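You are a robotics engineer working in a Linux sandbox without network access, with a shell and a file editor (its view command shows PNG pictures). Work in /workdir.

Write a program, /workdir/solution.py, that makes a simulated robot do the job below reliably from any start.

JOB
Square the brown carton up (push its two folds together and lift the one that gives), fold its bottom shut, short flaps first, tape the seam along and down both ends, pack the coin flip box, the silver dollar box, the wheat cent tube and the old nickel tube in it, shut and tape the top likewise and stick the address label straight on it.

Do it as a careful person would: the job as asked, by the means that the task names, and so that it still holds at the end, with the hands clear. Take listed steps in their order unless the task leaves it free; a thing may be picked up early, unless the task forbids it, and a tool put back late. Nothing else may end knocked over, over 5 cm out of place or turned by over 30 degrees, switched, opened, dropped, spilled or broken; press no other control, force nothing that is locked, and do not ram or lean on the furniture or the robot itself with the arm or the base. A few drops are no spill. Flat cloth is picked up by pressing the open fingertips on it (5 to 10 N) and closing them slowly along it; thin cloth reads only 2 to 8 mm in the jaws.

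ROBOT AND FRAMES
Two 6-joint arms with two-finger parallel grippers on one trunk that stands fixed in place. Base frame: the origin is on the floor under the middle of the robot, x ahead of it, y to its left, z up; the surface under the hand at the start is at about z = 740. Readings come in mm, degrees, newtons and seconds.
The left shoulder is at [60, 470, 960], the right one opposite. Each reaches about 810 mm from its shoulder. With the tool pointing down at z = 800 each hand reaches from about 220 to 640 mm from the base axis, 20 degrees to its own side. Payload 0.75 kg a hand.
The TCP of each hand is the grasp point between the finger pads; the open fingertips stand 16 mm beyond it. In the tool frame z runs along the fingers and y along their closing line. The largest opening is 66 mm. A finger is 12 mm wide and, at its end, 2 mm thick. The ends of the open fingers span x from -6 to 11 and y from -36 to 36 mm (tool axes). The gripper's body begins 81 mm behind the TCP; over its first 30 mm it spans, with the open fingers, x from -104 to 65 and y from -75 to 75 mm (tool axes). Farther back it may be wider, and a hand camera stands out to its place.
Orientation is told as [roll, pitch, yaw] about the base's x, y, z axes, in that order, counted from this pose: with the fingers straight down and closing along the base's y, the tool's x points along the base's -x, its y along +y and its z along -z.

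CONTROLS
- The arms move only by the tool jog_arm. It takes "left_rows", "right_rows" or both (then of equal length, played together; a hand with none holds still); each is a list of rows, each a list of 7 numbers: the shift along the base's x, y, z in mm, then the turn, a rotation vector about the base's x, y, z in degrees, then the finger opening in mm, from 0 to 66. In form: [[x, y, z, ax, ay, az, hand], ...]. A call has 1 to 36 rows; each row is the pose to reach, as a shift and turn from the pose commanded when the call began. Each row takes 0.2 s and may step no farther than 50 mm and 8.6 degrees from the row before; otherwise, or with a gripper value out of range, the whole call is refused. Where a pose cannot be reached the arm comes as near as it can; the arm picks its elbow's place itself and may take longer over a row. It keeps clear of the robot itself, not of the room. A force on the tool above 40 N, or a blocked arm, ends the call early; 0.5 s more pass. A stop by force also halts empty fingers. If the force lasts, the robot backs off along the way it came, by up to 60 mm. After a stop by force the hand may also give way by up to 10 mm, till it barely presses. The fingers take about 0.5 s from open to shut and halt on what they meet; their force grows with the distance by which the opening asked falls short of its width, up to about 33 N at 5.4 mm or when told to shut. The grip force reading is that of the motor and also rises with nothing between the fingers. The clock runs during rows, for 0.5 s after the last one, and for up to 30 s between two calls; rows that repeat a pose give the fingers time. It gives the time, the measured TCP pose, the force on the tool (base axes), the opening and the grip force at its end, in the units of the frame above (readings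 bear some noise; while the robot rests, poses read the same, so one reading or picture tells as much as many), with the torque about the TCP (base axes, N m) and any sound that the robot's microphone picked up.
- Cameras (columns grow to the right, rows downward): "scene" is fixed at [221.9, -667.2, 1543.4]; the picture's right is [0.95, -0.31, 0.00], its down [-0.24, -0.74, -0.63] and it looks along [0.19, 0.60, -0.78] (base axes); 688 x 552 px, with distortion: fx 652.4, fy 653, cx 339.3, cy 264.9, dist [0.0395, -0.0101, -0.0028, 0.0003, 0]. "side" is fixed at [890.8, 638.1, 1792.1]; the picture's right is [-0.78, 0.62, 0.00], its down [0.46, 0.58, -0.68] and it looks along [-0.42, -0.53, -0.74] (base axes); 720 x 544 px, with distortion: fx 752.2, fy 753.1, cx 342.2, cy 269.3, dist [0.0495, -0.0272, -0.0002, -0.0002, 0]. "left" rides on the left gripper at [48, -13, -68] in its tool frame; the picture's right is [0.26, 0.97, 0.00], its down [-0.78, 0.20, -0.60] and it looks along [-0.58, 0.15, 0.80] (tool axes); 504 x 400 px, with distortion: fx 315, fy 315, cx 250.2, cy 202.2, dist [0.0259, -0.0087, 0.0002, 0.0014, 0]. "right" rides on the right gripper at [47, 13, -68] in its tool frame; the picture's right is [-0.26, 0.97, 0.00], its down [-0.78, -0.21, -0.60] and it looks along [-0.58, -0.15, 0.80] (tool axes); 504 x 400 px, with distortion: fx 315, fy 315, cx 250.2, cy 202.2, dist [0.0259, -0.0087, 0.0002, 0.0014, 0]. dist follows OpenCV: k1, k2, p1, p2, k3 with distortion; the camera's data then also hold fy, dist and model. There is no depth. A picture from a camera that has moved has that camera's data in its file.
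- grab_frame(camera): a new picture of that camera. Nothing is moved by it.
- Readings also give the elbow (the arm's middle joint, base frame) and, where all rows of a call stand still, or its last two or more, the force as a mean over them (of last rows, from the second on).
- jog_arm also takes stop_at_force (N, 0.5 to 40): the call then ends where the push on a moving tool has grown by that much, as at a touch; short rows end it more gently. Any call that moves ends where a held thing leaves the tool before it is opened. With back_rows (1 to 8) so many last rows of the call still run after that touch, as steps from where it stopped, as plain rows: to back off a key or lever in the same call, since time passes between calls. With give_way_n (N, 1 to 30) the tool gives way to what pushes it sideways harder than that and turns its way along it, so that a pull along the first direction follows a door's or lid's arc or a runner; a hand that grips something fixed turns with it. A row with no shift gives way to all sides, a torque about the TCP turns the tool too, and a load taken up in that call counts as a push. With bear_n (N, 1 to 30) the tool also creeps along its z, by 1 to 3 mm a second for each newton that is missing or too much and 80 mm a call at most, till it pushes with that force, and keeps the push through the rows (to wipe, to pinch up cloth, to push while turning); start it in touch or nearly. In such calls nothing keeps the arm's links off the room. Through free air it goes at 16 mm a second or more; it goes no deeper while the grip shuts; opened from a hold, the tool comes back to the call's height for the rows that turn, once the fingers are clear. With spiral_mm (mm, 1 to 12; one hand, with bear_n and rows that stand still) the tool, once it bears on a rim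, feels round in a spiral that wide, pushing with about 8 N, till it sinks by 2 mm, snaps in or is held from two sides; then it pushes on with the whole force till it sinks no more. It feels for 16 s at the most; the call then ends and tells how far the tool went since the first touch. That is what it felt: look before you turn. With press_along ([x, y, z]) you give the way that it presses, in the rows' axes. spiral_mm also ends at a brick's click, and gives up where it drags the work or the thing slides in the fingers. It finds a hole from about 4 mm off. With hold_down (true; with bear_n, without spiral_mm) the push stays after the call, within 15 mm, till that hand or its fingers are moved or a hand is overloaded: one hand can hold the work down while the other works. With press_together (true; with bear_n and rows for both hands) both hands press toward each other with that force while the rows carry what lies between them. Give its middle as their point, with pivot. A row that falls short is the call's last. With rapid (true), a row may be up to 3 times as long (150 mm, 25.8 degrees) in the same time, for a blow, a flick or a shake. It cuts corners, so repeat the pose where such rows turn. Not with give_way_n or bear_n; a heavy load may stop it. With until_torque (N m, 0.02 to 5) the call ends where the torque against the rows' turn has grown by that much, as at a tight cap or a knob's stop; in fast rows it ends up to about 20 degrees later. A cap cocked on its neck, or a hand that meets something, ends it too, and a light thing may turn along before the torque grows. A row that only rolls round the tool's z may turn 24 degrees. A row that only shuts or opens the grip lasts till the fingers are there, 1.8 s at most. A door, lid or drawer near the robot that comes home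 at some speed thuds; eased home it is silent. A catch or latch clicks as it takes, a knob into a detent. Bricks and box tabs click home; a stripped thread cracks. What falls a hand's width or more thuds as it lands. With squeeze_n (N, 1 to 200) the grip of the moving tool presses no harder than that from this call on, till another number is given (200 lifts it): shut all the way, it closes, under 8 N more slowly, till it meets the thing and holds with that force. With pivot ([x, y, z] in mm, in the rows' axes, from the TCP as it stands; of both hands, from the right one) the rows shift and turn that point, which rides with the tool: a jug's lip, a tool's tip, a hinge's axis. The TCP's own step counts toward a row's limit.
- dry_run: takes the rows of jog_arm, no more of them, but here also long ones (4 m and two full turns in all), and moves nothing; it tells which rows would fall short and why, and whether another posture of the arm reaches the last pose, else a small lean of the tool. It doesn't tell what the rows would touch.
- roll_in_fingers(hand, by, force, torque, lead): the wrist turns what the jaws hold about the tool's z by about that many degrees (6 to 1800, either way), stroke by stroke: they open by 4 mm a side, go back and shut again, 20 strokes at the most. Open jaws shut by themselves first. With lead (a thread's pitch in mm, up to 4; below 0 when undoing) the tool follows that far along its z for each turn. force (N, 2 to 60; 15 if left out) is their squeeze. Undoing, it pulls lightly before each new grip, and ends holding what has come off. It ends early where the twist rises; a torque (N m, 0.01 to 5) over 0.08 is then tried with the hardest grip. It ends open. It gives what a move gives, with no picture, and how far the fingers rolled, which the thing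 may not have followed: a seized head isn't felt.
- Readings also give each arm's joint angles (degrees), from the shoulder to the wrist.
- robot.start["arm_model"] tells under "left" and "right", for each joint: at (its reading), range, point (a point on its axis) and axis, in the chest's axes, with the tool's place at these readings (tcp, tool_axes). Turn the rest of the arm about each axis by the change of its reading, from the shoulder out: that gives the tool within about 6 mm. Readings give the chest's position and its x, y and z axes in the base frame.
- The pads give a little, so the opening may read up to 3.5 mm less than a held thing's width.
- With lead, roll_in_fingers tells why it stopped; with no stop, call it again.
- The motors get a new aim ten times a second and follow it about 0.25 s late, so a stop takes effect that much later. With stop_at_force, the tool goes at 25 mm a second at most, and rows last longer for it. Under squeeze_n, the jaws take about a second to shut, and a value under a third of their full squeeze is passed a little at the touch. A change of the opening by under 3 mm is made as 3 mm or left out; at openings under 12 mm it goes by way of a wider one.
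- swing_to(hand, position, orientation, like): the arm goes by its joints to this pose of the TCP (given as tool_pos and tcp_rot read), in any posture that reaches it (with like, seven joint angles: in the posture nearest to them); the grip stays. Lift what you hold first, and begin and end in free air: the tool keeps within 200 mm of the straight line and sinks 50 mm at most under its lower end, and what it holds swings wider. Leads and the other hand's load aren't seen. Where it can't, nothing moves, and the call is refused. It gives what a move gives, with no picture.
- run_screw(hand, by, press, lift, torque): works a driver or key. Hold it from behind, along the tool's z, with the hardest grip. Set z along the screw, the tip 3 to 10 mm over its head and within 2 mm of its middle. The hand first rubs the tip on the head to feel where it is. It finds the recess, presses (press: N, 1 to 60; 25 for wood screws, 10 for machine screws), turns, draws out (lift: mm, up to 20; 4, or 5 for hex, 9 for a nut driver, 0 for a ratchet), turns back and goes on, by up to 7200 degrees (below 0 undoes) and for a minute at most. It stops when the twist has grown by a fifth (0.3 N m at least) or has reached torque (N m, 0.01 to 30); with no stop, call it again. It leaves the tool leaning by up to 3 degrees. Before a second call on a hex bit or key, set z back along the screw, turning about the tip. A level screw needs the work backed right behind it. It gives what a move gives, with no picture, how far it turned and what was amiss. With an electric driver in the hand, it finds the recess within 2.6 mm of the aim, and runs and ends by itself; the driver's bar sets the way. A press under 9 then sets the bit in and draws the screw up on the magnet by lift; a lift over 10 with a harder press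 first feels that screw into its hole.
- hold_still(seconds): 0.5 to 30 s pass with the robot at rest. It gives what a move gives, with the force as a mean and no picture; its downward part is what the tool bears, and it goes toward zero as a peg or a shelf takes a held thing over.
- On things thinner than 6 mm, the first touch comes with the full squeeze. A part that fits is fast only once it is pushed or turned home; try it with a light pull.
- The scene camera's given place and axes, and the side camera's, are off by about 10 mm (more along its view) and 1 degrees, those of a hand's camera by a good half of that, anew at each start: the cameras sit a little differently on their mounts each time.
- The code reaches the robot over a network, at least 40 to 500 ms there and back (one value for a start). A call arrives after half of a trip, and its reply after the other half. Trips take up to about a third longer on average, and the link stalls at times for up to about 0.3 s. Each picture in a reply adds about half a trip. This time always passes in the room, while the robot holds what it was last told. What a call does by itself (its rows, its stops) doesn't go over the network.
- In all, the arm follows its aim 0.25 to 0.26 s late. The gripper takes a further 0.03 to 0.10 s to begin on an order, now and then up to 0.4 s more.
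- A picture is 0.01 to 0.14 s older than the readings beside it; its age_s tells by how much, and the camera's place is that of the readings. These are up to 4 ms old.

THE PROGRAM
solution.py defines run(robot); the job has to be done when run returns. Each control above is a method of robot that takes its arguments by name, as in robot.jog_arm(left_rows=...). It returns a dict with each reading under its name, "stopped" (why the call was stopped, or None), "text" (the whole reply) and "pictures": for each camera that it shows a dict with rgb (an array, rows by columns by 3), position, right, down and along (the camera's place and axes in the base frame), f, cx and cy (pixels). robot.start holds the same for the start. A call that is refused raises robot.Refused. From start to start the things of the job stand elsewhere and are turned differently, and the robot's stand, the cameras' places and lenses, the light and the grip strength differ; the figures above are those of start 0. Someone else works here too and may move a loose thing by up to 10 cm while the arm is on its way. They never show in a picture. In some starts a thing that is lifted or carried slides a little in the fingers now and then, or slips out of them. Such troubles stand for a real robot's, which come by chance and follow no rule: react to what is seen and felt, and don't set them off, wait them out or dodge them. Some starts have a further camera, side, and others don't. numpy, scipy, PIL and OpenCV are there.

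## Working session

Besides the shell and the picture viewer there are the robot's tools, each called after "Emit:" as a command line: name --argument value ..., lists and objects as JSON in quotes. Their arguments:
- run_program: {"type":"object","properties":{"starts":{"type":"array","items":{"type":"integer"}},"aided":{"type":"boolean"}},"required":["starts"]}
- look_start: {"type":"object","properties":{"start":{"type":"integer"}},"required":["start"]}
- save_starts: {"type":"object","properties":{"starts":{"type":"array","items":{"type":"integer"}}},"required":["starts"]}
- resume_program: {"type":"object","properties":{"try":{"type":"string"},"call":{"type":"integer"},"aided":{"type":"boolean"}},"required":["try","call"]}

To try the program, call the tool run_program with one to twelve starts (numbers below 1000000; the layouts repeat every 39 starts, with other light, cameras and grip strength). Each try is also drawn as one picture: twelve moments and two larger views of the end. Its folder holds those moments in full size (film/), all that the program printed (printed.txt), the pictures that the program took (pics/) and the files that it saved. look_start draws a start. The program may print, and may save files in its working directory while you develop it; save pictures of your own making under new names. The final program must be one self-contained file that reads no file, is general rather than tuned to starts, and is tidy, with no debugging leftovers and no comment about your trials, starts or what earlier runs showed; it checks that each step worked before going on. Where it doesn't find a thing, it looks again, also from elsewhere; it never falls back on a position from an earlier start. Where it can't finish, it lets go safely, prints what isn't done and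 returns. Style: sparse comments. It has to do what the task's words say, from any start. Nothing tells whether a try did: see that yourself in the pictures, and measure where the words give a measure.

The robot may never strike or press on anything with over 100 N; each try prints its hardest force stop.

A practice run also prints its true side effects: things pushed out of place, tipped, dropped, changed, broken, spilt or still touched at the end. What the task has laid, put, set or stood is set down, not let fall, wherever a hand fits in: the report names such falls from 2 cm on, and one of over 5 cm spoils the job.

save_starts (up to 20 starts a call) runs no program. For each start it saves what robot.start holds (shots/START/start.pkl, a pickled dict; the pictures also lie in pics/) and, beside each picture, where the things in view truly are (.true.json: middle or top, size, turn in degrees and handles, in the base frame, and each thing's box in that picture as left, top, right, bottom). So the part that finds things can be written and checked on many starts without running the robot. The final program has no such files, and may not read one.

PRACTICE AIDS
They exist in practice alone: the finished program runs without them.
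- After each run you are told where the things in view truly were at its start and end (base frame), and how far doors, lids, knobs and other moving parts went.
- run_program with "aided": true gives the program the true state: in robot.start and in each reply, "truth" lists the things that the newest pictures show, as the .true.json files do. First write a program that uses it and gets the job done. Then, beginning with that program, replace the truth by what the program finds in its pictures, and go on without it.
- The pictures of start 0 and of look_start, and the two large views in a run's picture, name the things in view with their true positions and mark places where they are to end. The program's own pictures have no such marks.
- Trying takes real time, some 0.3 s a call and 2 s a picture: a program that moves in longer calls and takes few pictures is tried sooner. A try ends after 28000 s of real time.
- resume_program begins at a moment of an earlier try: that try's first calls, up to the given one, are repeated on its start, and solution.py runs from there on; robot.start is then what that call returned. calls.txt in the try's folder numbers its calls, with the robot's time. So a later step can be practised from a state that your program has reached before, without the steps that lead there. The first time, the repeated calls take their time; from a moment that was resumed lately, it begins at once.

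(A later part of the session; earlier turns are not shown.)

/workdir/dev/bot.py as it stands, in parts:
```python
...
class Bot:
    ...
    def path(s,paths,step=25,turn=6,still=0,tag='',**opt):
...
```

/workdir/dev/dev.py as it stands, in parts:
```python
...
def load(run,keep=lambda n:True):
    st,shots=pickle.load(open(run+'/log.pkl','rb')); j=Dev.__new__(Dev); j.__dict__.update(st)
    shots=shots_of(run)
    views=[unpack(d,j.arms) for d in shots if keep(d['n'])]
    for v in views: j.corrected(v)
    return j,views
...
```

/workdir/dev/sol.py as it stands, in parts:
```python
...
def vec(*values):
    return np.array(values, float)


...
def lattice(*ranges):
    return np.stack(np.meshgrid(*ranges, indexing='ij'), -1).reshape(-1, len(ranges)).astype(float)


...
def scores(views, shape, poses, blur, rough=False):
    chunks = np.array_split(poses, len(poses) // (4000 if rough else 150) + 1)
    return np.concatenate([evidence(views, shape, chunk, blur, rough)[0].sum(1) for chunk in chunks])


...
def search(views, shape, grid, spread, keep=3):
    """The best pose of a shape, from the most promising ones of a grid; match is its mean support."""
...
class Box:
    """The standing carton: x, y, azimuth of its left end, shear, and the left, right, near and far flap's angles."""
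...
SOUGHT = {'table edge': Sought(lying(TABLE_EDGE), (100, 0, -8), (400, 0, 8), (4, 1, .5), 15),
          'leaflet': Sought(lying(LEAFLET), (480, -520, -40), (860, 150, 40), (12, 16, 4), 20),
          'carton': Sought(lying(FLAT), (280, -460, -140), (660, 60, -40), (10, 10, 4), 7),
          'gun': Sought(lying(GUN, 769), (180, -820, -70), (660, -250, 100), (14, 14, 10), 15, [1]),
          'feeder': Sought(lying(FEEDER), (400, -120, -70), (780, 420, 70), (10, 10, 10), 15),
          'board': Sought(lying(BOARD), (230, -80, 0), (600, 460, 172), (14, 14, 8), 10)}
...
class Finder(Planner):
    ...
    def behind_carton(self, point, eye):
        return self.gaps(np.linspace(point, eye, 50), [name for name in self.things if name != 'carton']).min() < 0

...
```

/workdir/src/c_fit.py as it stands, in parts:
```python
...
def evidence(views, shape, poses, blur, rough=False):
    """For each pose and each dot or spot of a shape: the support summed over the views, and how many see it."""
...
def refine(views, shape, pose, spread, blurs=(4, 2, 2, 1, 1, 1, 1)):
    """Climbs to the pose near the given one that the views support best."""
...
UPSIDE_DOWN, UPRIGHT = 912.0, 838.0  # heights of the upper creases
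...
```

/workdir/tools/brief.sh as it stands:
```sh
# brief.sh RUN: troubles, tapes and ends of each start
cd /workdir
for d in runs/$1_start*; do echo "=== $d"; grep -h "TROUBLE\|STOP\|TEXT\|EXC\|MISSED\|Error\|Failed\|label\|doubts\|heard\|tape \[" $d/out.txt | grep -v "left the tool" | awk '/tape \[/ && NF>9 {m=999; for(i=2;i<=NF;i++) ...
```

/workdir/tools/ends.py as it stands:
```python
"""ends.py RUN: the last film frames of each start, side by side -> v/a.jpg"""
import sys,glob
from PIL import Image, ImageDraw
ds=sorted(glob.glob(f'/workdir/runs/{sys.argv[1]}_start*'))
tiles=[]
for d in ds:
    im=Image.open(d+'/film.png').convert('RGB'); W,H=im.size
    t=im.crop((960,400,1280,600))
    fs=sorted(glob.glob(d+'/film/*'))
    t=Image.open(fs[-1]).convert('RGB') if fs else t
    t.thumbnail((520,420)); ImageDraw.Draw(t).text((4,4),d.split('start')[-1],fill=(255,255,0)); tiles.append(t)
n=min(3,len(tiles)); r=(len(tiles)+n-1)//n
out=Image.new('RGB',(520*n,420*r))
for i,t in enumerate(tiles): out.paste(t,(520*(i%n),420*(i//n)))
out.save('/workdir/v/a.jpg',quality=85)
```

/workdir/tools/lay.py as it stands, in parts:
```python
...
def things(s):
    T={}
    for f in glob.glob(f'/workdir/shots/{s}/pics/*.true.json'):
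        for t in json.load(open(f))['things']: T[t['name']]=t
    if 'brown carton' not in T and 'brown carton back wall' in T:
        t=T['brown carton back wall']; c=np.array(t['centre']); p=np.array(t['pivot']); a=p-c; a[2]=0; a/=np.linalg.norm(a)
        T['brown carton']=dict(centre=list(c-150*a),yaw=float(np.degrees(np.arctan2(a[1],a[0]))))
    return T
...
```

```bash
cd /workdir && grep -H CAMERAS runs/120_start*/out.txt | cut -c6- && sh tools/brief.sh 120 150 | cut -c1-170 && python3 tools/ends.py 120
```

```text
120_start205/out.txt:CAMERAS ['scene', 'side']
120_start208/out.txt:CAMERAS ['scene', 'side']
120_start211/out.txt:CAMERAS ['scene']
120_start212/out.txt:CAMERAS ['scene']
120_start218/out.txt:CAMERAS ['scene', 'side']
120_start220/out.txt:CAMERAS ['scene']
120_start224/out.txt:CAMERAS ['scene']
120_start229/out.txt:CAMERAS ['scene']
120_start236/out.txt:CAMERAS ['scene', 'side']
120_start239/out.txt:CAMERAS ['scene']
=== runs/120_start205
   1 0 (3.3,-0.8) 4 0 (1.2,-1.2) 8 0 (3.4,0.8) 12 0 (-1.7,-3.2) 13 0 (-0.3,0.) 13 1 [ 1.2 -0.4  1.9] #217 gun [ 370.7 -465.8  -14.4    1. ] m36 err [7
  tape [34. 32. 33. 33.] top min 82  tape [82. 77. 73. 72.]
   2 1 (5.4,-2.6) 5 2 (0.2,-0.) 9 2 (1.9,-0.5) 13 2 (0.5,-4.6) 14 2 (-0.1,0.4) 15 4 [ 1.8  0.4 -0.1] #513 gun [ 370.2 -466.3  -14.     1. ] m37 err [9
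  tape [18. 36. 32. 31.] top min 84  tape [55. 52. 53. 52.]
   2 1 (2.6,-3.9) 5 2 (1.9,-0.5) 9 2 (3.6,-1.) 13 2 (-4.6,-4.2) 14 2 (-0.2,-0.3) 15 4 [ 3.5 -2.6  1.3] #555 gun [ 373.8 -466.   -14.3    1. ] m36 err 
  tape [33. 36. 36. 33.] top min 83  tape [55. 51. 51. 52.]
  label on feeder [0. 0. 0.] [0.6 0.9 1. ]
  label -3.59213671049455 -26.94918132766866 0.11243202325692891 55.201466
SAVED 6 call 603 t 1430.0 == 6 label done, real 82
doubts []
=== runs/120_start208
   1 0 (-1.2,-2.4) 2 0 (2.8,-1.1) 6 0 (4.9,-0.5) 11 0 (3.5,-4.2) 12 0 (-0.8,-1.7) 12 1 [ 2.2 -0.8  1.7] #200 gun [ 369.3 -559.2    6.8    1. ] m43 err
  tape [15. 14. 14. 16.] top min 84  tape [78. 74. 75. 74.]
#456 Fl30    1 0 (-4.9,-3.4) 3 0 (1.5,-1.2) 7 0 (2.2,-0.8) 12 0 (1.5,-3.1) 13 0 (-1.4,0.8) 14 1 [ 0.6 -2.5  1.7] #473 gun [ 366.  -556.6    5.6    1. 
  tape [23. 26. 28. 21.] top min 85  tape [61. 62. 63. 62.]
  label on feeder [0. 0. 0.] [0.6 0.  0.4]
  label 1.554773337410988 -20.42595493071948 0.5622442126089311 59.682312
SAVED 6 call 524 t 1211.3 == 6 label done, real 79
doubts []
=== runs/120_start211
  TROUBLE go_on the carton does not stay square
   1 0 (-0.9,-2.3) 3 0 (-0.4,-0.5) 7 0 (2.3,-1.5) 12 0 (2.8,-2.4) 13 0 (-1.,0.5) 14 1 [ 0.5 -0.3 -1.6] #240 gun [ 432.2 -605.9   12.6    1. ] m39 err 
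  tape [32. 29. 31. 29.] top min 81  tape [75. 74. 73. 69.]
   1 0 (-3.6,-3.3) 3 0 (1.7,0.9) 7 0 (3.6,-0.6) 12 0 (4.2,-4.1) 13 0 (-0.5,-0.2) 14 1 [2.6 0.5 0.3] #500 gun [ 435.  -608.1   13.4    1. ] m40 err [2.
  tape [37. 30. 27. 25.] top min 81  tape [59. 58. 54. 53.]
  label on feeder [0. 0.] [0.  0.9]
  label 3.1567567824138756 -20.211204262157743 1.8209974126907156 59.7549
SAVED 6 call 544 t 1276.4 == 6 label done, real 73
doubts []
=== runs/120_start212
   1 0 (0.1,-1.6) 2 0 (-5.2,-0.7) 6 0 (3.1,-0.4) 11 0 (4.4,-5.4) 13 0 (-0.7,-0.3) 13 1 [ 0.3 -1.2  1.4] #214 gun [ 317.7 -625.4   16.3    1. ] m32 err
  tape [16. 15. 14. 14.] top min 84  tape [68. 69. 66. 66.]
   1 0 (-1.8,-3.6) 3 0 (0.1,0.6) 7 0 (3.,-0.5) 12 0 (3.2,-2.9) 13 0 (-0.1,-1.1) 14 2 [-0.7  0.2  1.4] #461 gun [ 322.7 -622.6   15.9    1. ] m36 err [
  tape [23. 26. 24. 22.] top min 84  tape [62. 52. 49. 47.]
  label on feeder [0. 0.] [0.6 1. ]
  label -2.389353547537624 -22.06571343298758 0.1268019413049899 60.98266
SAVED 6 call 505 t 1249.8 == 6 label done, real 73
doubts []
=== runs/120_start218
   1 0 (0.1,-4.1) 3 0 (-3.9,-0.3) 7 0 (4.1,0.4) 12 0 (4.7,-4.9) 13 0 (-0.5,-3.1) 13 1 [ 2.7 -0.7  1.3] #210 gun [ 382.1 -606.3   13.     1. ] m37 err 
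  tape [34. 31. 32. 30.] top min 83  tape [75. 71. 71. 69.]
#270 TEXT right hand out of reach, approached as far as the arm can: row 1 (row 1: the arm can't take that pose from this posture; short by 0.0 mm and
  TROUBLE pack_good the silver dollar box has been moved
   1 0 (-0.8,-3.1) 3 0 (0.4,0.8) 7 0 (4.,0.2) 12 0 (5.,-3.9) 13 0 (-0.7,-0.6) 14 1 [ 1.1 -1.2  0.6] #545 gun [ 380.9 -604.    12.3    1. ] m37 err [ 0
  tape [32. 36. 31. 31.] top min 79  tape [52. 51. 52. 50.]
  label on feeder [0. 0. 0.] [0.7 1.  1. ]
  label 0.5733632538161425 -23.907476697012576 -0.18832171212929438 58.046764
SAVED 6 call 594 t 1545.4 == 6 label done, real 86
doubts []
=== runs/120_start220
   1 0 (0.3,-2.) 3 0 (-4.7,-0.6) 6 0 (5.8,0.9) 11 0 (3.7,-3.7) 12 0 (-0.2,-2.) 12 1 [ 0.6 -0.4  1.3] #201 gun [ 263.6 -581.5    5.8    1. ] m44 err [-
  tape [20. 12. 14. 13.] top min 81  tape [88. 83. 82. 82.]
   1 0 (-0.6,-3.) 3 0 (3.1,0.8) 7 0 (5.2,0.4) 12 0 (4.3,-4.9) 13 0 (-0.3,-2.3) 14 1 [ 1.6 -1.4  0.2] #445 gun [ 264.6 -577.9    6.3    1. ] m45 err [-
  tape [15. 23. 23. 25.] top min 82  tape [63. 64. 62. 60.]
  label on feeder [0. 0.] [0.6 1. ]
  label -0.8359099070478011 -24.58607213181976 0.3413479261794521 58.906403
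SAVED 6 call 491 t 1213.0 == 6 label done, real 76
doubts []
=== runs/120_start224
   1 0 (-0.7,-1.6) 2 0 (-3.1,-1.8) 6 0 (2.2,-1.8) 11 0 (1.1,-2.7) 12 0 (-1.4,-0.4) 13 1 [ 0.7 -0.4  0.1] #196 gun [ 350.2 -612.5    2.4    1. ] m39 er
  tape [15. 15. 13. 17.] top min 79  tape [67. 66. 67. 67.]
   1 0 (-3.5,-4.2) 3 0 (-1.4,-1.4) 7 0 (1.5,-1.7) 12 0 (0.4,-3.5) 13 0 (-0.7,-0.3) 14 1 [-0.5  0.2  0.5] #462 gun [ 352.7 -614.     3.5    1. ] m40 er
  tape [24. 22. 24. 24.] top min 85  tape [62. 60. 60. 58.]
  label on feeder [0. 0.] [0.6 0. ]
  label 1.309754468051154 -22.30891463378314 0.9342212013112032 59.64532
SAVED 6 call 508 t 1185.4 == 6 label done, real 73
doubts []
=== runs/120_start229
   1 0 (4.6,-2.9) 3 0 (0.8,-0.9) 7 0 (3.4,-2.1) 12 0 (-2.3,-4.4) 13 0 (-0.5,-2.) 13 1 [ 1.6 -2.8  1.4] #218 gun [ 386.8 -474.5   15.4    1. ] m39 err 
  tape [17. 18. 20. 18.] top min 79  tape [73. 67. 65. 62.]
#462 Fl29 #463 Fl32    1 0 (1.4,-3.1) 3 0 (3.,-0.9) 7 0 (4.,-1.3) 12 0 (-4.2,-3.5) 13 0 (-1.8,-0.4) 14 2 [ 1.  -0.8  0.9] #479 gun [ 390.6 -471.1   14
  tape [21. 24. 21. 25.] top min 82  tape [55. 55. 53. 52.]
  label on feeder [0. 0.] [0.7 1. ]
  label -3.801136273383823 -24.512405067228244 0.5267274467375955 56.980263
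SAVED 6 call 525 t 1255.7 == 6 label done, real 73
doubts []
=== runs/120_start236
   1 0 (-0.6,-2.6) 2 0 (-2.7,-1.1) 6 0 (5.1,-0.1) 11 0 (6.,-5.8) 12 0 (-0.4,-3.3) 13 1 [ 0.7 -0.6  0.2] #213 gun [ 351.9 -587.2   16.2    1. ] m42 err
  tape [22. 18. 15. 15.] top min 83  tape [64. 63. 67. 63.]
  TROUBLE pack_good the wheat cent tube has been moved
  TROUBLE pack_good the wheat cent tube has been moved
  TROUBLE pack_good the wheat cent tube has been moved
  TROUBLE pack_good the wheat cent tube has been moved
  TROUBLE pack_good the wheat cent tube has been moved
  TROUBLE pack_good the wheat cent tube has been moved
   1 0 (-2.8,-3.7) 4 0 (3.,0.2) 8 0 (3.6,-0.7) 13 0 (4.7,-3.6) 14 0 (-0.3,-2.1) 15 1 [ 1.9 -0.8  1.9] #621 gun [ 348.8 -587.9   15.2    1. ] m42 err [
  tape [23. 23. 23. 29.] top min 83  tape [55. 56. 53. 51.]
  label on feeder [0. 0. 0.] [0.5 0.  1. ]
  label -5.941617009142633 -21.6558926044122 0.6504017389875116 61.165493
SAVED 6 call 672 t 1452.3 == 6 label done, real 77
doubts []
=== runs/120_start239
   1 0 (-3.4,-4.1) 3 0 (1.5,-0.1) 7 0 (3.3,-0.2) 12 0 (2.8,-3.2) 13 0 (-0.8,-0.6) 13 1 [-0.2 -2.   1. ] #206 gun [ 395.7 -478.6  -14.2    1. ] m38 err
  tape [21. 15. 22. 25.] top min 84  tape [74. 71. 67. 69.]
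#453 Fl30 #454 Fl30    1 0 (-3.1,-3.4) 3 0 (2.5,0.3) 7 0 (3.3,-1.) 12 0 (0.8,-3.) 13 0 (-0.3,-0.4) 14 2 [-0.6 -1.8  1.5] #470 gun [ 394.8 -479.3  -14.
  tape [29. 30. 27. 31.] top min 81  tape [55. 53. 53. 54.]
  label on feeder [0. 0.] [0.8 0. ]
  label -1.0504131912779073 -22.886274920119202 0.43372147225827007 51.782608
SAVED 6 call 515 t 1319.8 == 6 label done, real 75
doubts []
```

View /workdir/v/a.jpg

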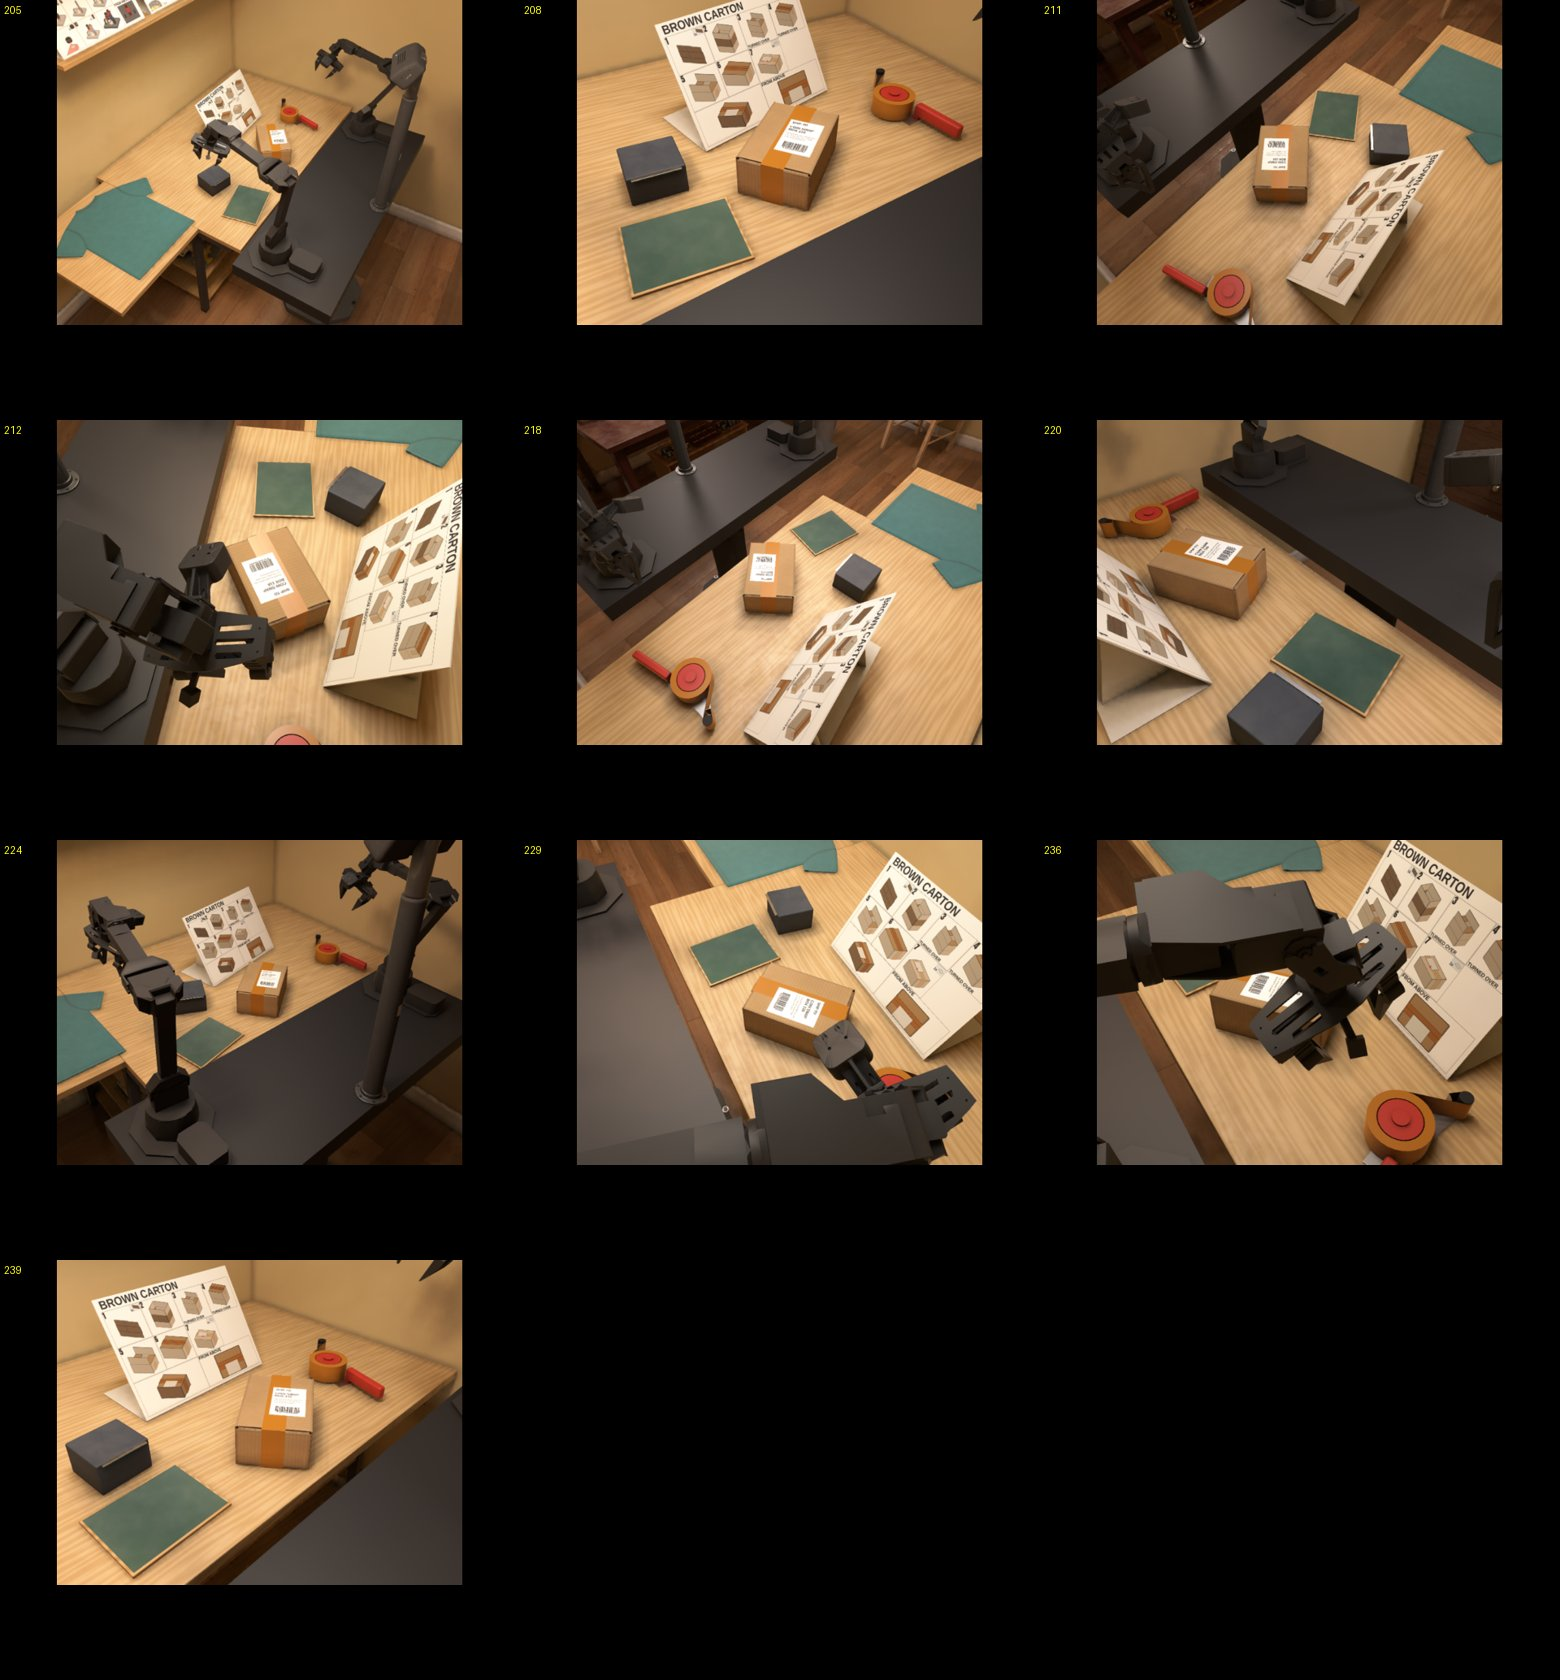

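```bash
cd /workdir && awk '/== 3 /{f=1} f{print} /== 4 /{exit}' runs/120_start236/out.txt | cut -c1-200 | head -70; echo; grep -n -B3 -A8 "does not stay square" runs/120_start211/out.txt | cut -c1-220; grep -A3 "#270 TEXT" runs/120_start218/out.txt | cut -c1-400
```

```text
SAVED 3 call 237 t 596.8 == 3 turn_over done, real 48
#243 old nickel tube [382.2  58.2 183.8 746.7  85.   28.   28. ] m34 err [-5.8  0.2  0.8 -1.3] 
#247 old nickel tube [381.9  58.4 183.2 746.3  85.   28.   28. ] m34 err [-6.1  0.4  0.2 -1.7] 
  grip r 27.6 32.8N   check box [ 443.5 -187.7  125.4   88.5   -0.7   -2.3    3.8   -1.1] 21.275862
  shows old nickel tube [np.int64(103)]
#267 wheat cent tube [383.2   8.1  14.8 743.6  85.   28.   28. ] m19 err [ -6.8   0.1 -89.2  -4.4] 
#273 wheat cent tube [383.9   8.3  13.8 747.   85.   28.   28. ] m23 err [-6.1  0.3 89.8 -1. ] 
  TROUBLE pack_good the wheat cent tube has been moved
#282 box [ 443.7 -187.7  124.8   87.9   -1.3   -2.6   -0.1   -4.4] m22 true l-0(0,-6,0) r0(4,-6,0) n1(2,-4,0) f-0(2,-8,0)
#288 wheat cent tube [364.7   3.3  14.1 743.3  85.   28.   28. ] m15 err [-25.3  -4.7 -89.9  -4.7] 
#294 wheat cent tube [385.2   9.2  13.5 747.3  85.   28.   28. ] m20 err [-4.8  1.2 89.5 -0.7] 
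  TROUBLE pack_good the wheat cent tube has been moved
#307 box [ 443.6 -188.   124.6   87.8   -1.    -2.     1.5   -3.8] m22 true l-0(-0,-6,0) r0(4,-7,0) n1(2,-4,0) f-0(2,-8,0)
#313 wheat cent tube [364.6   3.3  14.  743.2  85.   28.   28. ] m15 err [-25.4  -4.7 -90.   -4.8] 
#319 wheat cent tube [384.5   9.3  13.1 748.1  85.   28.   28. ] m19 err [-5.5  1.3 89.1  0.1] 
  TROUBLE pack_good the wheat cent tube has been moved
#332 box [ 443.3 -188.   124.6   87.5   -0.9   -3.2   -0.9   -4.3] m22 true l-0(0,-6,0) r0(4,-7,0) n1(2,-4,0) f-0(2,-8,0)
#338 wheat cent tube [364.9   3.7  13.7 743.7  85.   28.   28. ] m15 err [-25.1  -4.3  89.7  -4.3] 
#344 wheat cent tube [385.4   9.3  13.5 747.5  85.   28.   28. ] m19 err [-4.6  1.3 89.5 -0.5] 
  TROUBLE pack_good the wheat cent tube has been moved
#357 box [ 443.5 -187.8  124.5   87.5   -1.    -2.7   -0.8   -3. ] m21 true l-0(0,-6,0) r0(4,-7,0) n1(2,-4,0) f-0(2,-8,0)
#363 wheat cent tube [369.    5.2  13.4 746.7  85.   28.   28. ] m14 err [-21.   -2.8  89.4  -1.3] 
#369 wheat cent tube [384.5   9.6  13.4 748.4  85.   28.   28. ] m20 err [-5.5  1.6 89.4  0.4] 
  TROUBLE pack_good the wheat cent tube has been moved
#382 box [ 443.1 -187.8  124.3   87.    -0.9   -2.4    1.3   -3.8] m22 true l-0(0,-6,0) r0(4,-8,0) n1(2,-4,0) f-0(3,-8,0)
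#388 wheat cent tube [364.1   3.7  13.1 743.   85.   28.   28. ] m15 err [-25.9  -4.3  89.1  -5. ] 
#394 wheat cent tube [384.8   9.8  13.5 748.5  85.   28.   28. ] m19 err [-5.2  1.8 89.5  0.5] 
  TROUBLE pack_good the wheat cent tube has been moved
#407 box [ 442.9 -187.7  124.4   87.1   -0.4   -3.     0.1   -3.9] m22 true l-0(1,-6,0) r0(5,-8,0) n1(2,-5,0) f-0(3,-8,0)
#413 wheat cent tube [383.9   8.7  13.6 746.3  85.   28.   28. ] m20 err [-6.1  0.7 89.6 -1.7] 
#417 wheat cent tube [384.3   8.7  13.5 745.8  85.   28.   28. ] m17 err [-5.7  0.7 89.5 -2.2] 
  grip r 27.4 32.5N   check box [ 443.9 -188.4  125.4   89.4   -1.9   -1.9    1.6   -2.1] 21.66268
  shows wheat cent tube [np.int64(25)]
#436 coin flip box [334.6 139.4  92.5 747.8  70.   54.   40. ] m45 err [-5.4  0.4 -0.5 -0.2] 
#440 coin flip box [334.6 139.7  92.9 746.8  70.   54.   40. ] m43 err [-5.4  0.7 -0.1 -1.2] 
  grip l 52.3 32.6N #454 coin flip box [342.2  49.3  59.9 748.5  70.   54.   40. ] m55 err [-5.8  0.3 -0.1  0.5] 
#458 coin flip box [342.2  49.8  59.3 747.6  70.   54.   40. ] m49 err [-5.8  0.8 -0.7 -0.4] 
  grip r 52.3 33.1N   check box [ 443.4 -187.8  125.6   89.1   -0.7   -2.5    2.1   -3.2] 21.766827
  shows coin flip box [np.int64(296)]
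#475 silver dollar box [426.1 144.8  92.9 747.4  54.   54.   26. ] m41 err [-4.9 -0.2 -0.1 -0.6] 
#479 silver dollar box [426.2 144.9 182.8 746.5  54.   54.   26. ] m34 err [-4.8 -0.1 -0.2 -1.5] 
  grip l 53.0 33.5N #494 silver dollar box [328.3  49.6 149.9 747.6  54.   54.   26. ] m48 err [-4.7  0.6 -1.1 -0.4] 
#498 silver dollar box [328.4  49.9 150.7 746.7  54.   54.   26. ] m47 err [-4.6  0.9 -0.3 -1.3] 
  grip r 53.0 33.0N   check box [ 443.4 -187.9  125.5   88.8   -0.8   -2.1    2.1   -5.8] 20.871359
  shows silver dollar box [np.int64(249)]
#518 box [ 442.9 -187.8  124.6   87.9   -0.9   -2.8    1.4   -5.4] m22 true l-0(0,-6,0) r0(5,-7,0) n1(2,-5,0) f-1(2,-8,0)
SAVED 4 call 518 t 1094.4 == 4 pack done, real 426

18-  buckle [16. 24. 63.] 4 real 5.4   opened [ -2.2 -79.3 124.1] [-44.5 -32.1   0.6]
19-#74 carton [ 425.2 -292.8  -81.5] m21 err [-0.2  0.5  0.5] 
20-#74 sleeve [ 414.1 -218.6  -81.5    0. ] true m21 ([415.0, -219.0, 742.0], -82.0, 0) 2.0 178.0 2.0
21:  TROUBLE go_on the carton does not stay square
22-#83 carton [ 425.9 -292.7  -81.8] m22 err [0.5 0.6 0.2] 
23-#83 sleeve [ 415.2 -218.4  -81.8    0. ] true m22 ([415.0, -219.0, 742.0], -82.0, 0) 2.0 178.0
24-#87 carton [ 426.8 -291.8  -81.8] m24 err [1.4 1.5 0.2] 
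25-#93 carton [ 411.9 -273.9  -81.9] m23 err [-0.5  0.4  0.1] 
26-#100 carton [ 414.4 -275.   -82. ] m21 err [ 2.  -0.7 -0. ] 
27-  buckle [  45.   18. -165.] 4 real 4.8   opened [ 12.5 -85.8 122.5] [0.4 0.5 0.3]
28-#113 sleeve [ 410.4 -225.2  -78.5   84.3] true m22 ([410.0, -223.0, 742.0], -79.0, 0) 83.6 96.4 83.6
29-#130 box [ 416.8 -192.6  126.1   95.4   -0.7    0.1   -1.7   -1.4] m25 true l0(-3,-1,0) r1(1,-2,0) n0(-2,1,0) f0(0,-3,0)
#270 TEXT right hand out of reach, approached as far as the arm can: row 1 (row 1: the arm can't take that pose from this posture; short by 0.0 mm and 3.0 degrees)
  shows old nickel tube [np.int64(99)]
#279 wheat cent tube [433.2 259.3 -15.1 748.5  85.   28.   28. ] m31 err [-8.8  2.3 -0.1  0.5] 
#283 wheat cent tube [434.9 259.  -15.  745.5  85.   28.   28. ] m34 err [-7.1  2.  -0.  -2.5] 
```

```bash
cd /workdir && cat tools/shots.py | head -30; python3 tools/shots.py 120_start236 286 287 288 290 292 411; cat src/c_fit.py | sed -n 1,175p
```

```text
"""shots.py run n1 n2 ...: montage of logged pictures"""
import sys; sys.path.insert(0,'/workdir/dev')
import os; os.chdir('/tmp')
from dev import *
ims=[]
for arg in sys.argv[1:]:
    if 'start' in arg: S=shots_of('/workdir/runs/'+arg); continue
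    n,*crop=arg.split(':'); d=min(S,key=lambda d:abs(d['n']-int(n))); im=cv2.imdecode(d['rgb'],1)
    if crop: x,y,w=map(int,crop[0].split(',')); im=im[y:y+w*4//5,x:x+w]
    im=cv2.resize(im,(500,400),interpolation=cv2.INTER_CUBIC); cv2.putText(im,f"{d['n']} {d['name']}",(4,14),0,.5,(255,255,0),1); ims.append(im)
while len(ims)%3: ims.append(0*ims[0])
cv2.imwrite('/workdir/v/a.jpg',np.vstack([np.hstack(ims[i:i+3]) for i in range(0,len(ims),3)])[...,::-1])
# ---------------------------------------------------------------- shapes

# Dots are points on edges with the edge's direction, plates a corner and two sides, spots points by colour.
Part = namedtuple('Part', 'dots plates spots', defaults=(np.zeros((0, 3, 3)), {}))


def line(*corners, pitch=12):
    dots = []
    for a, b in zip(np.array(corners, float), corners[1:]):
        n = max(2, round(norm(b - a) / pitch))
        dots += [(a + (k + 0.5) / n * (b - a), unit(b - a)) for k in range(n)]
    return np.array(dots)


def outline(x, y, z, pitch=12):
    return line(*[(x[i], y[j], z) for i, j in ((0, 0), (1, 0), (1, 1), (0, 1), (0, 0))], pitch=pitch)


def circle(centre, radius, count):
    return np.array([(centre + radius * heading(a), heading(a + 90)) for a in np.arange(count) * 360 / count])


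def lattice(*ranges):
    return np.stack(np.meshgrid(*ranges, indexing='ij'), -1).reshape(-1, len(ranges)).astype(float)


def cuboid(x, y, z, pitch=10):
    low, high = np.transpose([x, y, z]).astype(float)
    sides = np.diag(high - low)
    plates = [(corner, s * sides[i - 1], s * sides[i - 2]) for i in range(3) for corner, s in ((low, 1), (high, -1))]
    uprights = [line((a, b, z[0]), (a, b, z[1]), pitch=pitch) for a in x for b in y]
    return Part(np.vstack([outline(x, y, h, pitch) for h in z] + uprights), np.array(plates))


def lying(part, height=TABLE):
    """The shape of a part that rests on something; its pose is x, y, azimuth and, if given, height."""
    return lambda pose: [(part, np.c_[pose[:, :2], pose[:, 3] if pose.shape[1] > 3 else np.full(len(pose), height)],
                          about(2, pose[:, 2]))]


def evidence(views, shape, poses, blur, rough=False):
    """For each pose and each dot or spot of a shape: the support summed over the views, and how many see it."""
    points, ways, plates, colours = [], [], [], []
    for part, p, R in shape(poses):
        dots = part.dots[::4 if rough else 1]
        turn = np.swapaxes(R, 1, 2)
        points.append(p[:, None] + dots[:, 0] @ turn)
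        ways.append(dots[:, 1] @ turn)
        plates.append(part.plates @ turn[:, None] + vec(1, 0, 0)[:, None] * p[:, None, None])
        colours += [(name, p[:, None] + spots @ turn) for name, spots in part.spots.items()]
    points = np.concatenate(points + [spots for _, spots in colours], 1, dtype=np.float32)
    ways, plates = np.concatenate(ways, 1, dtype=np.float32), np.concatenate(plates, 1, dtype=np.float32)
    opaque = plates.shape[1] and not rough
    if opaque:
        normal = unit(np.cross(plates[:, :, 1], plates[:, :, 2]))
        gauge = np.concatenate([plates[:, :, 1:] / norm(plates[:, :, 1:])[..., None] ** 2, normal[:, :, None]], 2)
        origin = (gauge @ plates[:, :, 0, :, None])
        a, b, h = np.moveaxis(gauge @ np.swapaxes(points, 1, 2)[:, None] - origin, 2, 0)
    support, seen = np.zeros((2,) + points.shape[:2], np.float32)
    n = ways.shape[1]
    for view in views:
        rows, columns = view.pixels(points)
        shown = view.clear[rows, columns]
        if not shown.any():
            continue
        if opaque:
            ea, eb, eh = np.moveaxis(gauge @ view.eye.astype(np.float32)[:, None] - origin, 2, 0)
            t = h / (h - eh + 1e-6)
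            shown = shown * ~((t > 0) & (t < 1) & (abs(h) > 2.2) & (abs(a + t * (ea - a) - 0.5) < 0.51)
                              & (abs(b + t * (eb - b) - 0.5) < 0.51)).any(1)
        d = ways @ (view.axes @ view.K.T).astype(np.float32)
        angle = np.arctan2(d[..., 1] - rows[:, :n] * d[..., 2], d[..., 0] - columns[:, :n] * d[..., 2])
        bins = np.rint(angle * View.BINS / np.pi).astype(int) % View.BINS
        rows, columns = rows >> (blur >= 2), columns >> (blur >= 2)
        values, first = [view.edges(blur)[bins, rows[:, :n], columns[:, :n]]], n
        for name, spots in colours:
            span = slice(first, first + spots.shape[1])
            values.append(view.colour(name, blur)[rows[:, span], columns[:, span]] + 20 * rough)
            first = span.stop
        support += np.hstack(values) * shown
        seen += shown
    return support, seen


def scores(views, shape, poses, blur, rough=False):
    chunks = np.array_split(poses, len(poses) // (4000 if rough else 150) + 1)
    return np.concatenate([evidence(views, shape, chunk, blur, rough)[0].sum(1) for chunk in chunks])


def refine(views, shape, pose, spread, blurs=(4, 2, 2, 1, 1, 1, 1)):
    """Climbs to the pose near the given one that the views support best."""
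    chance = np.random.default_rng(0)
    mean = pose
    for i, blur in enumerate(blurs):
        steps = chance.normal(size=(120, len(pose))) * (chance.random((120, len(pose))) < 0.6)
        tried = np.vstack([pose, mean, pose + steps * spread * 0.65 ** i])
        score = scores(views, shape, tried, blur)
        order = np.argsort(-score)
        pose, mean = tried[order[0]], tried[order[:6]].mean(0)
    return pose, score.max()


Found = namedtuple('Found', 'pose score match')


def search(views, shape, grid, spread, keep=3):
    """The best pose of a shape, from the most promising ones of a grid; match is its mean support."""
    score, found = scores(views, shape, grid, 4, rough=True), []
    for _ in range(keep):
        seed = grid[score.argmax()]
        found.append(refine(views, shape, seed, vec(*spread)))
        score[(abs(grid - seed) <= 3 * vec(*spread)).all(1)] = -np.inf
    pose, total = max(found, key=lambda f: f[1])
    support, seen = evidence(views, shape, pose[None], 1)
    return Found(pose, total, support.sum() / max(seen.sum(), seen.size / 2))


def coloured(part, **spots):
    return part._replace(spots={name: np.array(points, float) for name, points in spots.items()})


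def flat_carton():
    def at(u, v):
        return u, v, min(12.5, 12.5 + (u + 35) * 0.035)
    edges = [line(at(-185, v), at(-35, v), at(185, v)) for v in (-123, -48, 48, 123)]
    edges += [line(at(u, -123), at(u, 123)) for u in (-184, 184)]
    edges += [line(at(u, 52 * s), at(u, 123 * s), pitch=8) for u in (-38, -32) for s in (-1, 1)]
    return Part(np.vstack(edges))


def tape_gun():
    """Its origin is the middle of the handle, x runs to the roll and z along the roll's axis."""
    handle = cuboid((-55, 73), (-10, 10), (-14, 14))
    hub = vec(128, 24, 25)
    rims = [circle(hub, 55, 28), circle(hub, 38, 24), circle(ROLLER + 25 * Z, 11, 6)]
    return coloured(handle._replace(dots=np.vstack([handle.dots] + rims)),
                    red=np.vstack([lattice(range(-45, 70, 12), [0], [14]), circle(hub, 26, 8)[:, 0]]),
                    orange=circle(hub, 47, 10)[:, 0], black=[ROLLER + 25 * Z])


def overturned_gun():
    """The gun with its side plate up, which covers most of the roll."""
    handle, hub = cuboid((-52, 52), (-10, 10), (-14, 14)), vec(128, -24, 25)
    plate = line(*[(x, y, 28) for x, y in ((52, 12), (51, -40), (152, -42), (231, 26), (224, 36), (52, 12))])
    return coloured(handle._replace(dots=np.vstack([handle.dots, plate, circle(hub, 55, 28)[16:26], circle(hub, 38, 24)[15:22]])),
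                    red=np.vstack([lattice(range(-40, 45, 12), [0], [14]), circle(hub, 29, 16)[11:14, 0]]),
                    orange=circle(hub, 47, 16)[10:15, 0], plain=lattice((110, 140, 170), (-15, 5), [28]))


def gun_head():
    """The roll, the roller and the tape between them."""
    hub, edges = vec(128, 24, 0), []
    for side in (-24 * Z, 24 * Z):
        edges += [circle(hub + side, 55, 36)[24:], circle(ROLLER + side, 13.5, 12),
                  line(vec(177, 49, 0) + side, vec(221, -38, 0) + side, pitch=10)]
    edges += [line(rim - 24 * Z, rim + 24 * Z, pitch=5) for rim in (ROLLER + 13.5 * heading(a) for a in (35, 215, 280))]
    tape = ROLLER + lattice(range(-52, 11, 4), [0], (-20, -7, 7, 20)) @ about(2, 35).T
    beside = ROLLER + np.vstack([lattice((17, 21, 25), [0], range(-21, 22, 6)),
                                 lattice(range(-12, 13, 4), [0], (-32, -28, 28, 32))]) @ about(2, 35).T
    return coloured(Part(np.vstack(edges)), orange=tape, plain=beside)


def gun_grip(pose):
    """The tool in the gun's axes, once the gun has slid along its handle and dipped in the fingers."""
    return Way(GUN_GRIP.p + pose[..., :1] * X, about(1, -pose[..., 1]) @ GUN_GRIP.R)


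def held_gun(p, R):
    def shape(pose):
        grip = gun_grip(pose)
        axes = R @ np.swapaxes(grip.R, 1, 2)
        return [(GUN_HEAD, p - (axes @ grip.p[..., None])[..., 0], axes)]
    return shape
```

View /workdir/v/a.jpg

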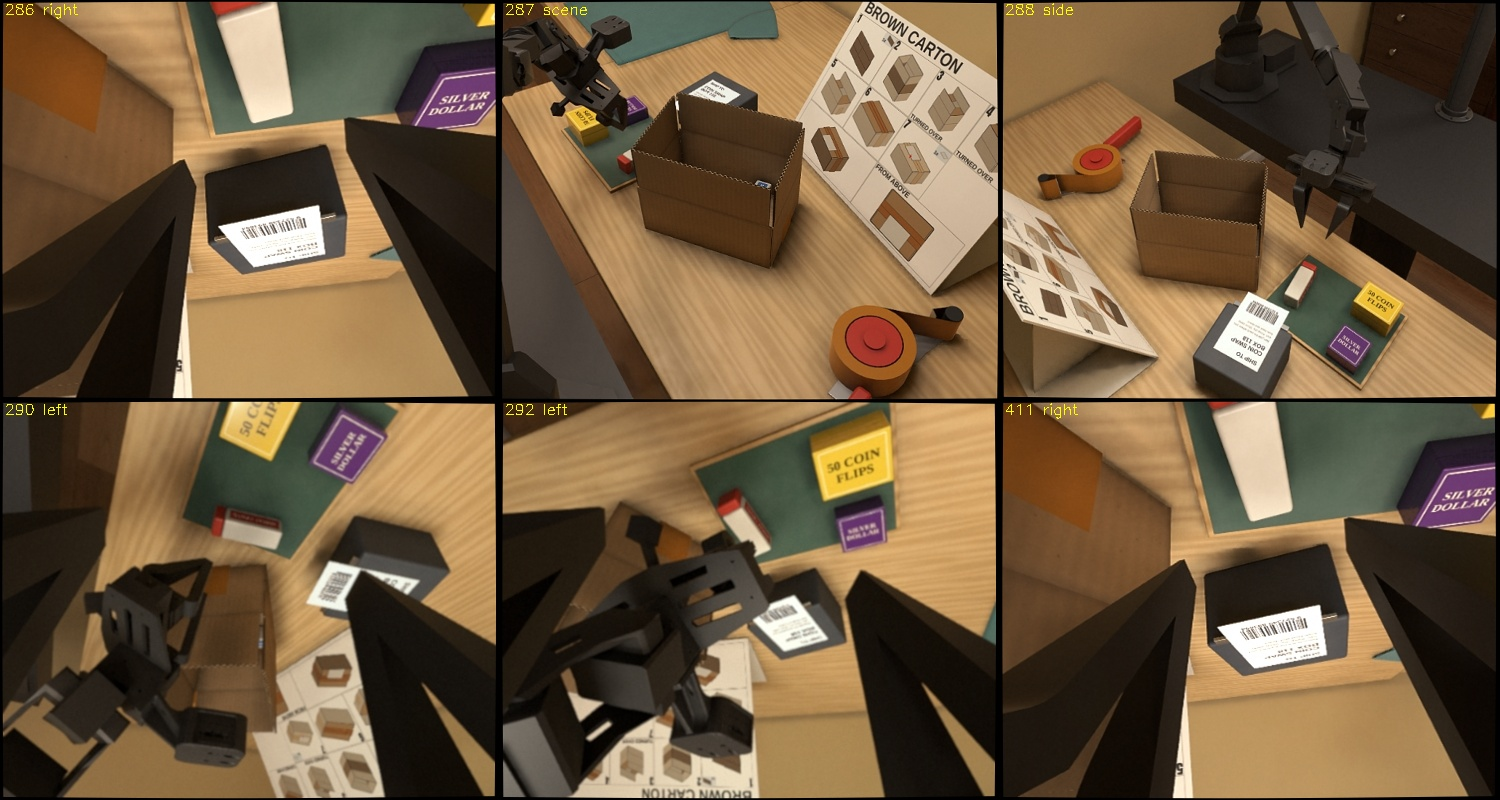

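```bash
cd /workdir && sed -n 175,290p src/c_fit.py | grep -n -A32 "def faces\|^GOODS" | head -70; cat > /tmp/t1.py <<'E'
import sys; sys.path.insert(0,'/workdir/dev')
import os; os.chdir('/tmp')
from dev import *
j,V=load('/workdir/runs/120_start236',lambda n:n in(286,287,288,411,412,413))
name='wheat cent tube'; sh=SOUGHT[name].shape
for vs in (V[:3],V[3:]):
    for pose in ([364.7,3.3,14.1,743.3],[384.5,9.3,13.5,746.5],[383.9,8.7,13.6,746.3]):
        p=vec(*pose); p,_=refine(vs,sh,p,vec(1,1,1,1),(1,1,1))
        print(p,[(v.name,round(float(evidence([v],sh,p[None],1)[0].sum())),int(evidence([v],sh,p[None],1)[1].sum())) for v in vs])
        for b in (4,2): print('   blur',b,[round(float(evidence([v],sh,p[None],b)[0].sum())) for v in vs])
j.things['carton']=[Box([443.7,-187.7,124.8,88,0,0,0,0],UPRIGHT).block]
print([j.behind_carton(vec(384,9,765),v.eye) for v in V[:3]])
E
python3 /tmp/t1.py
```

```text
17:def faces(colour, size):
18-    """Sizes and parts of a good as it may lie, its usual way first; a tube has a coloured stripe and cap."""
19-    x, y, z = size
20-    if x > 3 * y:
21-        tube = parcel(size, **{colour: (np.linspace(-.4, .4, 8), (-.2, .2))})
22-        stripe = [line((-.4 * x, s * y, z), (.4 * x, s * y, z), pitch=7) for s in (-.3, .3)]
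23-        return [(size, tube._replace(dots=np.vstack([tube.dots] + stripe))),
24-                (size, parcel(size, white=(np.linspace(-.4, .25, 6), [0]), **{colour: ((.42, .46), (-.25, 0, .25))}))]
25-    spots = {colour: (np.linspace(-.4, .4, 4), (-.36, 0, .36))}
26-    return [(s, parcel(s, **spots)) for s in dict.fromkeys([(x, y, z), (x, z, y), (y, z, x)])]
27-
28-
29-def leaflet():
30-    def at(up, across):
31-        return up / 2, across, up * cos(30)
32-    return coloured(Part(line(at(0, -210), at(0, 210), at(306, 210), at(306, -210), at(0, -210), pitch=25)),
33-                    white=[at(up, s) for up in (10, 80, 150, 220, 296) for s in (-202, 202)]
34-                    + [at(up, s) for up in (8, 298) for s in range(-160, 161, 80)])
35-
36-
37-def panel(half, length, sides=(-1, 1), end=True):
38-    """A piece of card that runs along z from a crease on the x axis."""
39-    edges = [line((s * half, 0, 0), (s * half, 0, length)) for s in sides]
40-    edges += [line((-half, 0, length), (half, 0, length))] * end
41-    return Part(np.vstack(edges), np.array([[(-half, 0, 0), (2 * half, 0, 0), (0, 0, length)]], float))
42-
43-
44-def taped_lid():
45-    edges = [line((-111, s, -30), (-111, s, 2), (111, s, 2), (111, s, -30), pitch=8) for s in (-24, 24)]
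46-    return coloured(Part(np.vstack(edges), np.array([[(-110, -75, 0), (220, 0, 0), (0, 150, 0)]], float)),
47-                    orange=lattice(range(-90, 91, 30), (-16, 16), [2]))
48-
49-
--
107:GOODS = {'coin flip box': ('yellow', (70, 54, 40)), 'silver dollar box': ('purple', (54, 54, 26)),
108-         'wheat cent tube': ('red', (85, 28, 28)), 'old nickel tube': ('blue', (85, 28, 28))}
[364.7   3.3  14.1 743.3] [('right', 619, 40), ('scene', -341, 96), ('side', 1434, 96)]
   blur 4 [19, -440, 785]
   blur 2 [411, -346, 1173]
[384.7   8.6  13.5 746.3] [('right', 1015, 58), ('scene', 383, 96), ('side', 1876, 96)]
   blur 4 [79, -173, 987]
   blur 2 [690, 236, 1497]
[384.7   8.7  13.5 746.2] [('right', 1012, 58), ('scene', 417, 96), ('side', 1897, 96)]
   blur 4 [83, -165, 975]
   blur 2 [719, 242, 1503]
[365.1   3.6  14.2 744.1] [('right', 561, 37), ('scene', -297, 96), ('side', 1373, 96)]
   blur 4 [31, -477, 776]
   blur 2 [398, -351, 1128]
[384.7   9.   13.5 745.9] [('right', 963, 54), ('scene', 375, 96), ('side', 1914, 96)]
   blur 4 [70, -180, 956]
   blur 2 [664, 244, 1423]
[384.7   8.8  13.6 746.3] [('right', 932, 55), ('scene', 395, 96), ('side', 1932, 96)]
   blur 4 [54, -165, 976]
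   blur 2 [632, 250, 1510]
[np.False_, np.True_, np.False_]
```

```bash
cd /workdir && cat > /tmp/t2.py <<'E'
import sys; sys.path.insert(0,'/workdir/dev')
import os; os.chdir('/tmp')
from dev import *
j,V=load('/workdir/runs/120_start236',lambda n:n in(286,288,311,313,386,388))
name='wheat cent tube'; sh=SOUGHT[name].shape
step=vec(12,12,20,4)
for vs,last in ((V[:2],vec(383.9,8.3,13.8,747)),(V[2:4],vec(385.2,9.2,13.5,747.3)),(V[4:],vec(384.5,9.6,13.4,748.4))):
    st=step/3
    g=lattice(*map(np.arange,last-step,last+step+st/2,st)); sc=scores(vs,sh,g,4,True)
    print('rough best',g[sc.argmax()],sc.max(),'at last',scores(vs,sh,last[None],4,True))
    print(' near',search(vs,sh,g,.6*st))
    print(' local',search(vs,sh,last[None],.6*st,keep=1), search(vs,sh,last[None],.3*st,keep=1))
print(j.fallen, SOUGHT[name].size)
E
python3 /tmp/t2.py
```

```text
rough best [371.9   4.3  13.8 747. ] 488.0 at last [429.]
 near Found(pose=array([368.8,   5. ,  13.2, 748.3]), score=np.float32(2046.0), match=np.float32(14.510638))
 local Found(pose=array([384.3,   8.5,  13.8, 746.5]), score=np.float32(2912.0), match=np.float32(18.90909)) Found(pose=array([384.6,   8.7,  13.7, 746.1]), score=np.float32(2977.0), match=np.float32(19.33117))
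rough best [373.2   5.2  13.5 750. ] 508.0 at last [337.]
 near Found(pose=array([383.3,   8.5,  13.3, 747.1]), score=np.float32(2825.0), match=np.float32(18.959732))
 local Found(pose=array([384.3,   8.6,  13.7, 745.8]), score=np.float32(2980.0), match=np.float32(20.0)) Found(pose=array([383.7,   8.6,  13.5, 746.1]), score=np.float32(2975.0), match=np.float32(19.966442))
rough best [372.5   5.6  13.4 752.4] 525.0 at last [349.]
 near Found(pose=array([368.3,   4.9,  13.4, 745.7]), score=np.float32(1908.0), match=np.float32(14.029411))
 local Found(pose=array([384.3,   8.8,  13.6, 745.9]), score=np.float32(2973.0), match=np.float32(19.95302)) Found(pose=array([383.7,   8.7,  13.6, 747.1]), score=np.float32(2828.0), match=np.float32(18.979866))
set() (85, 28, 28)
```

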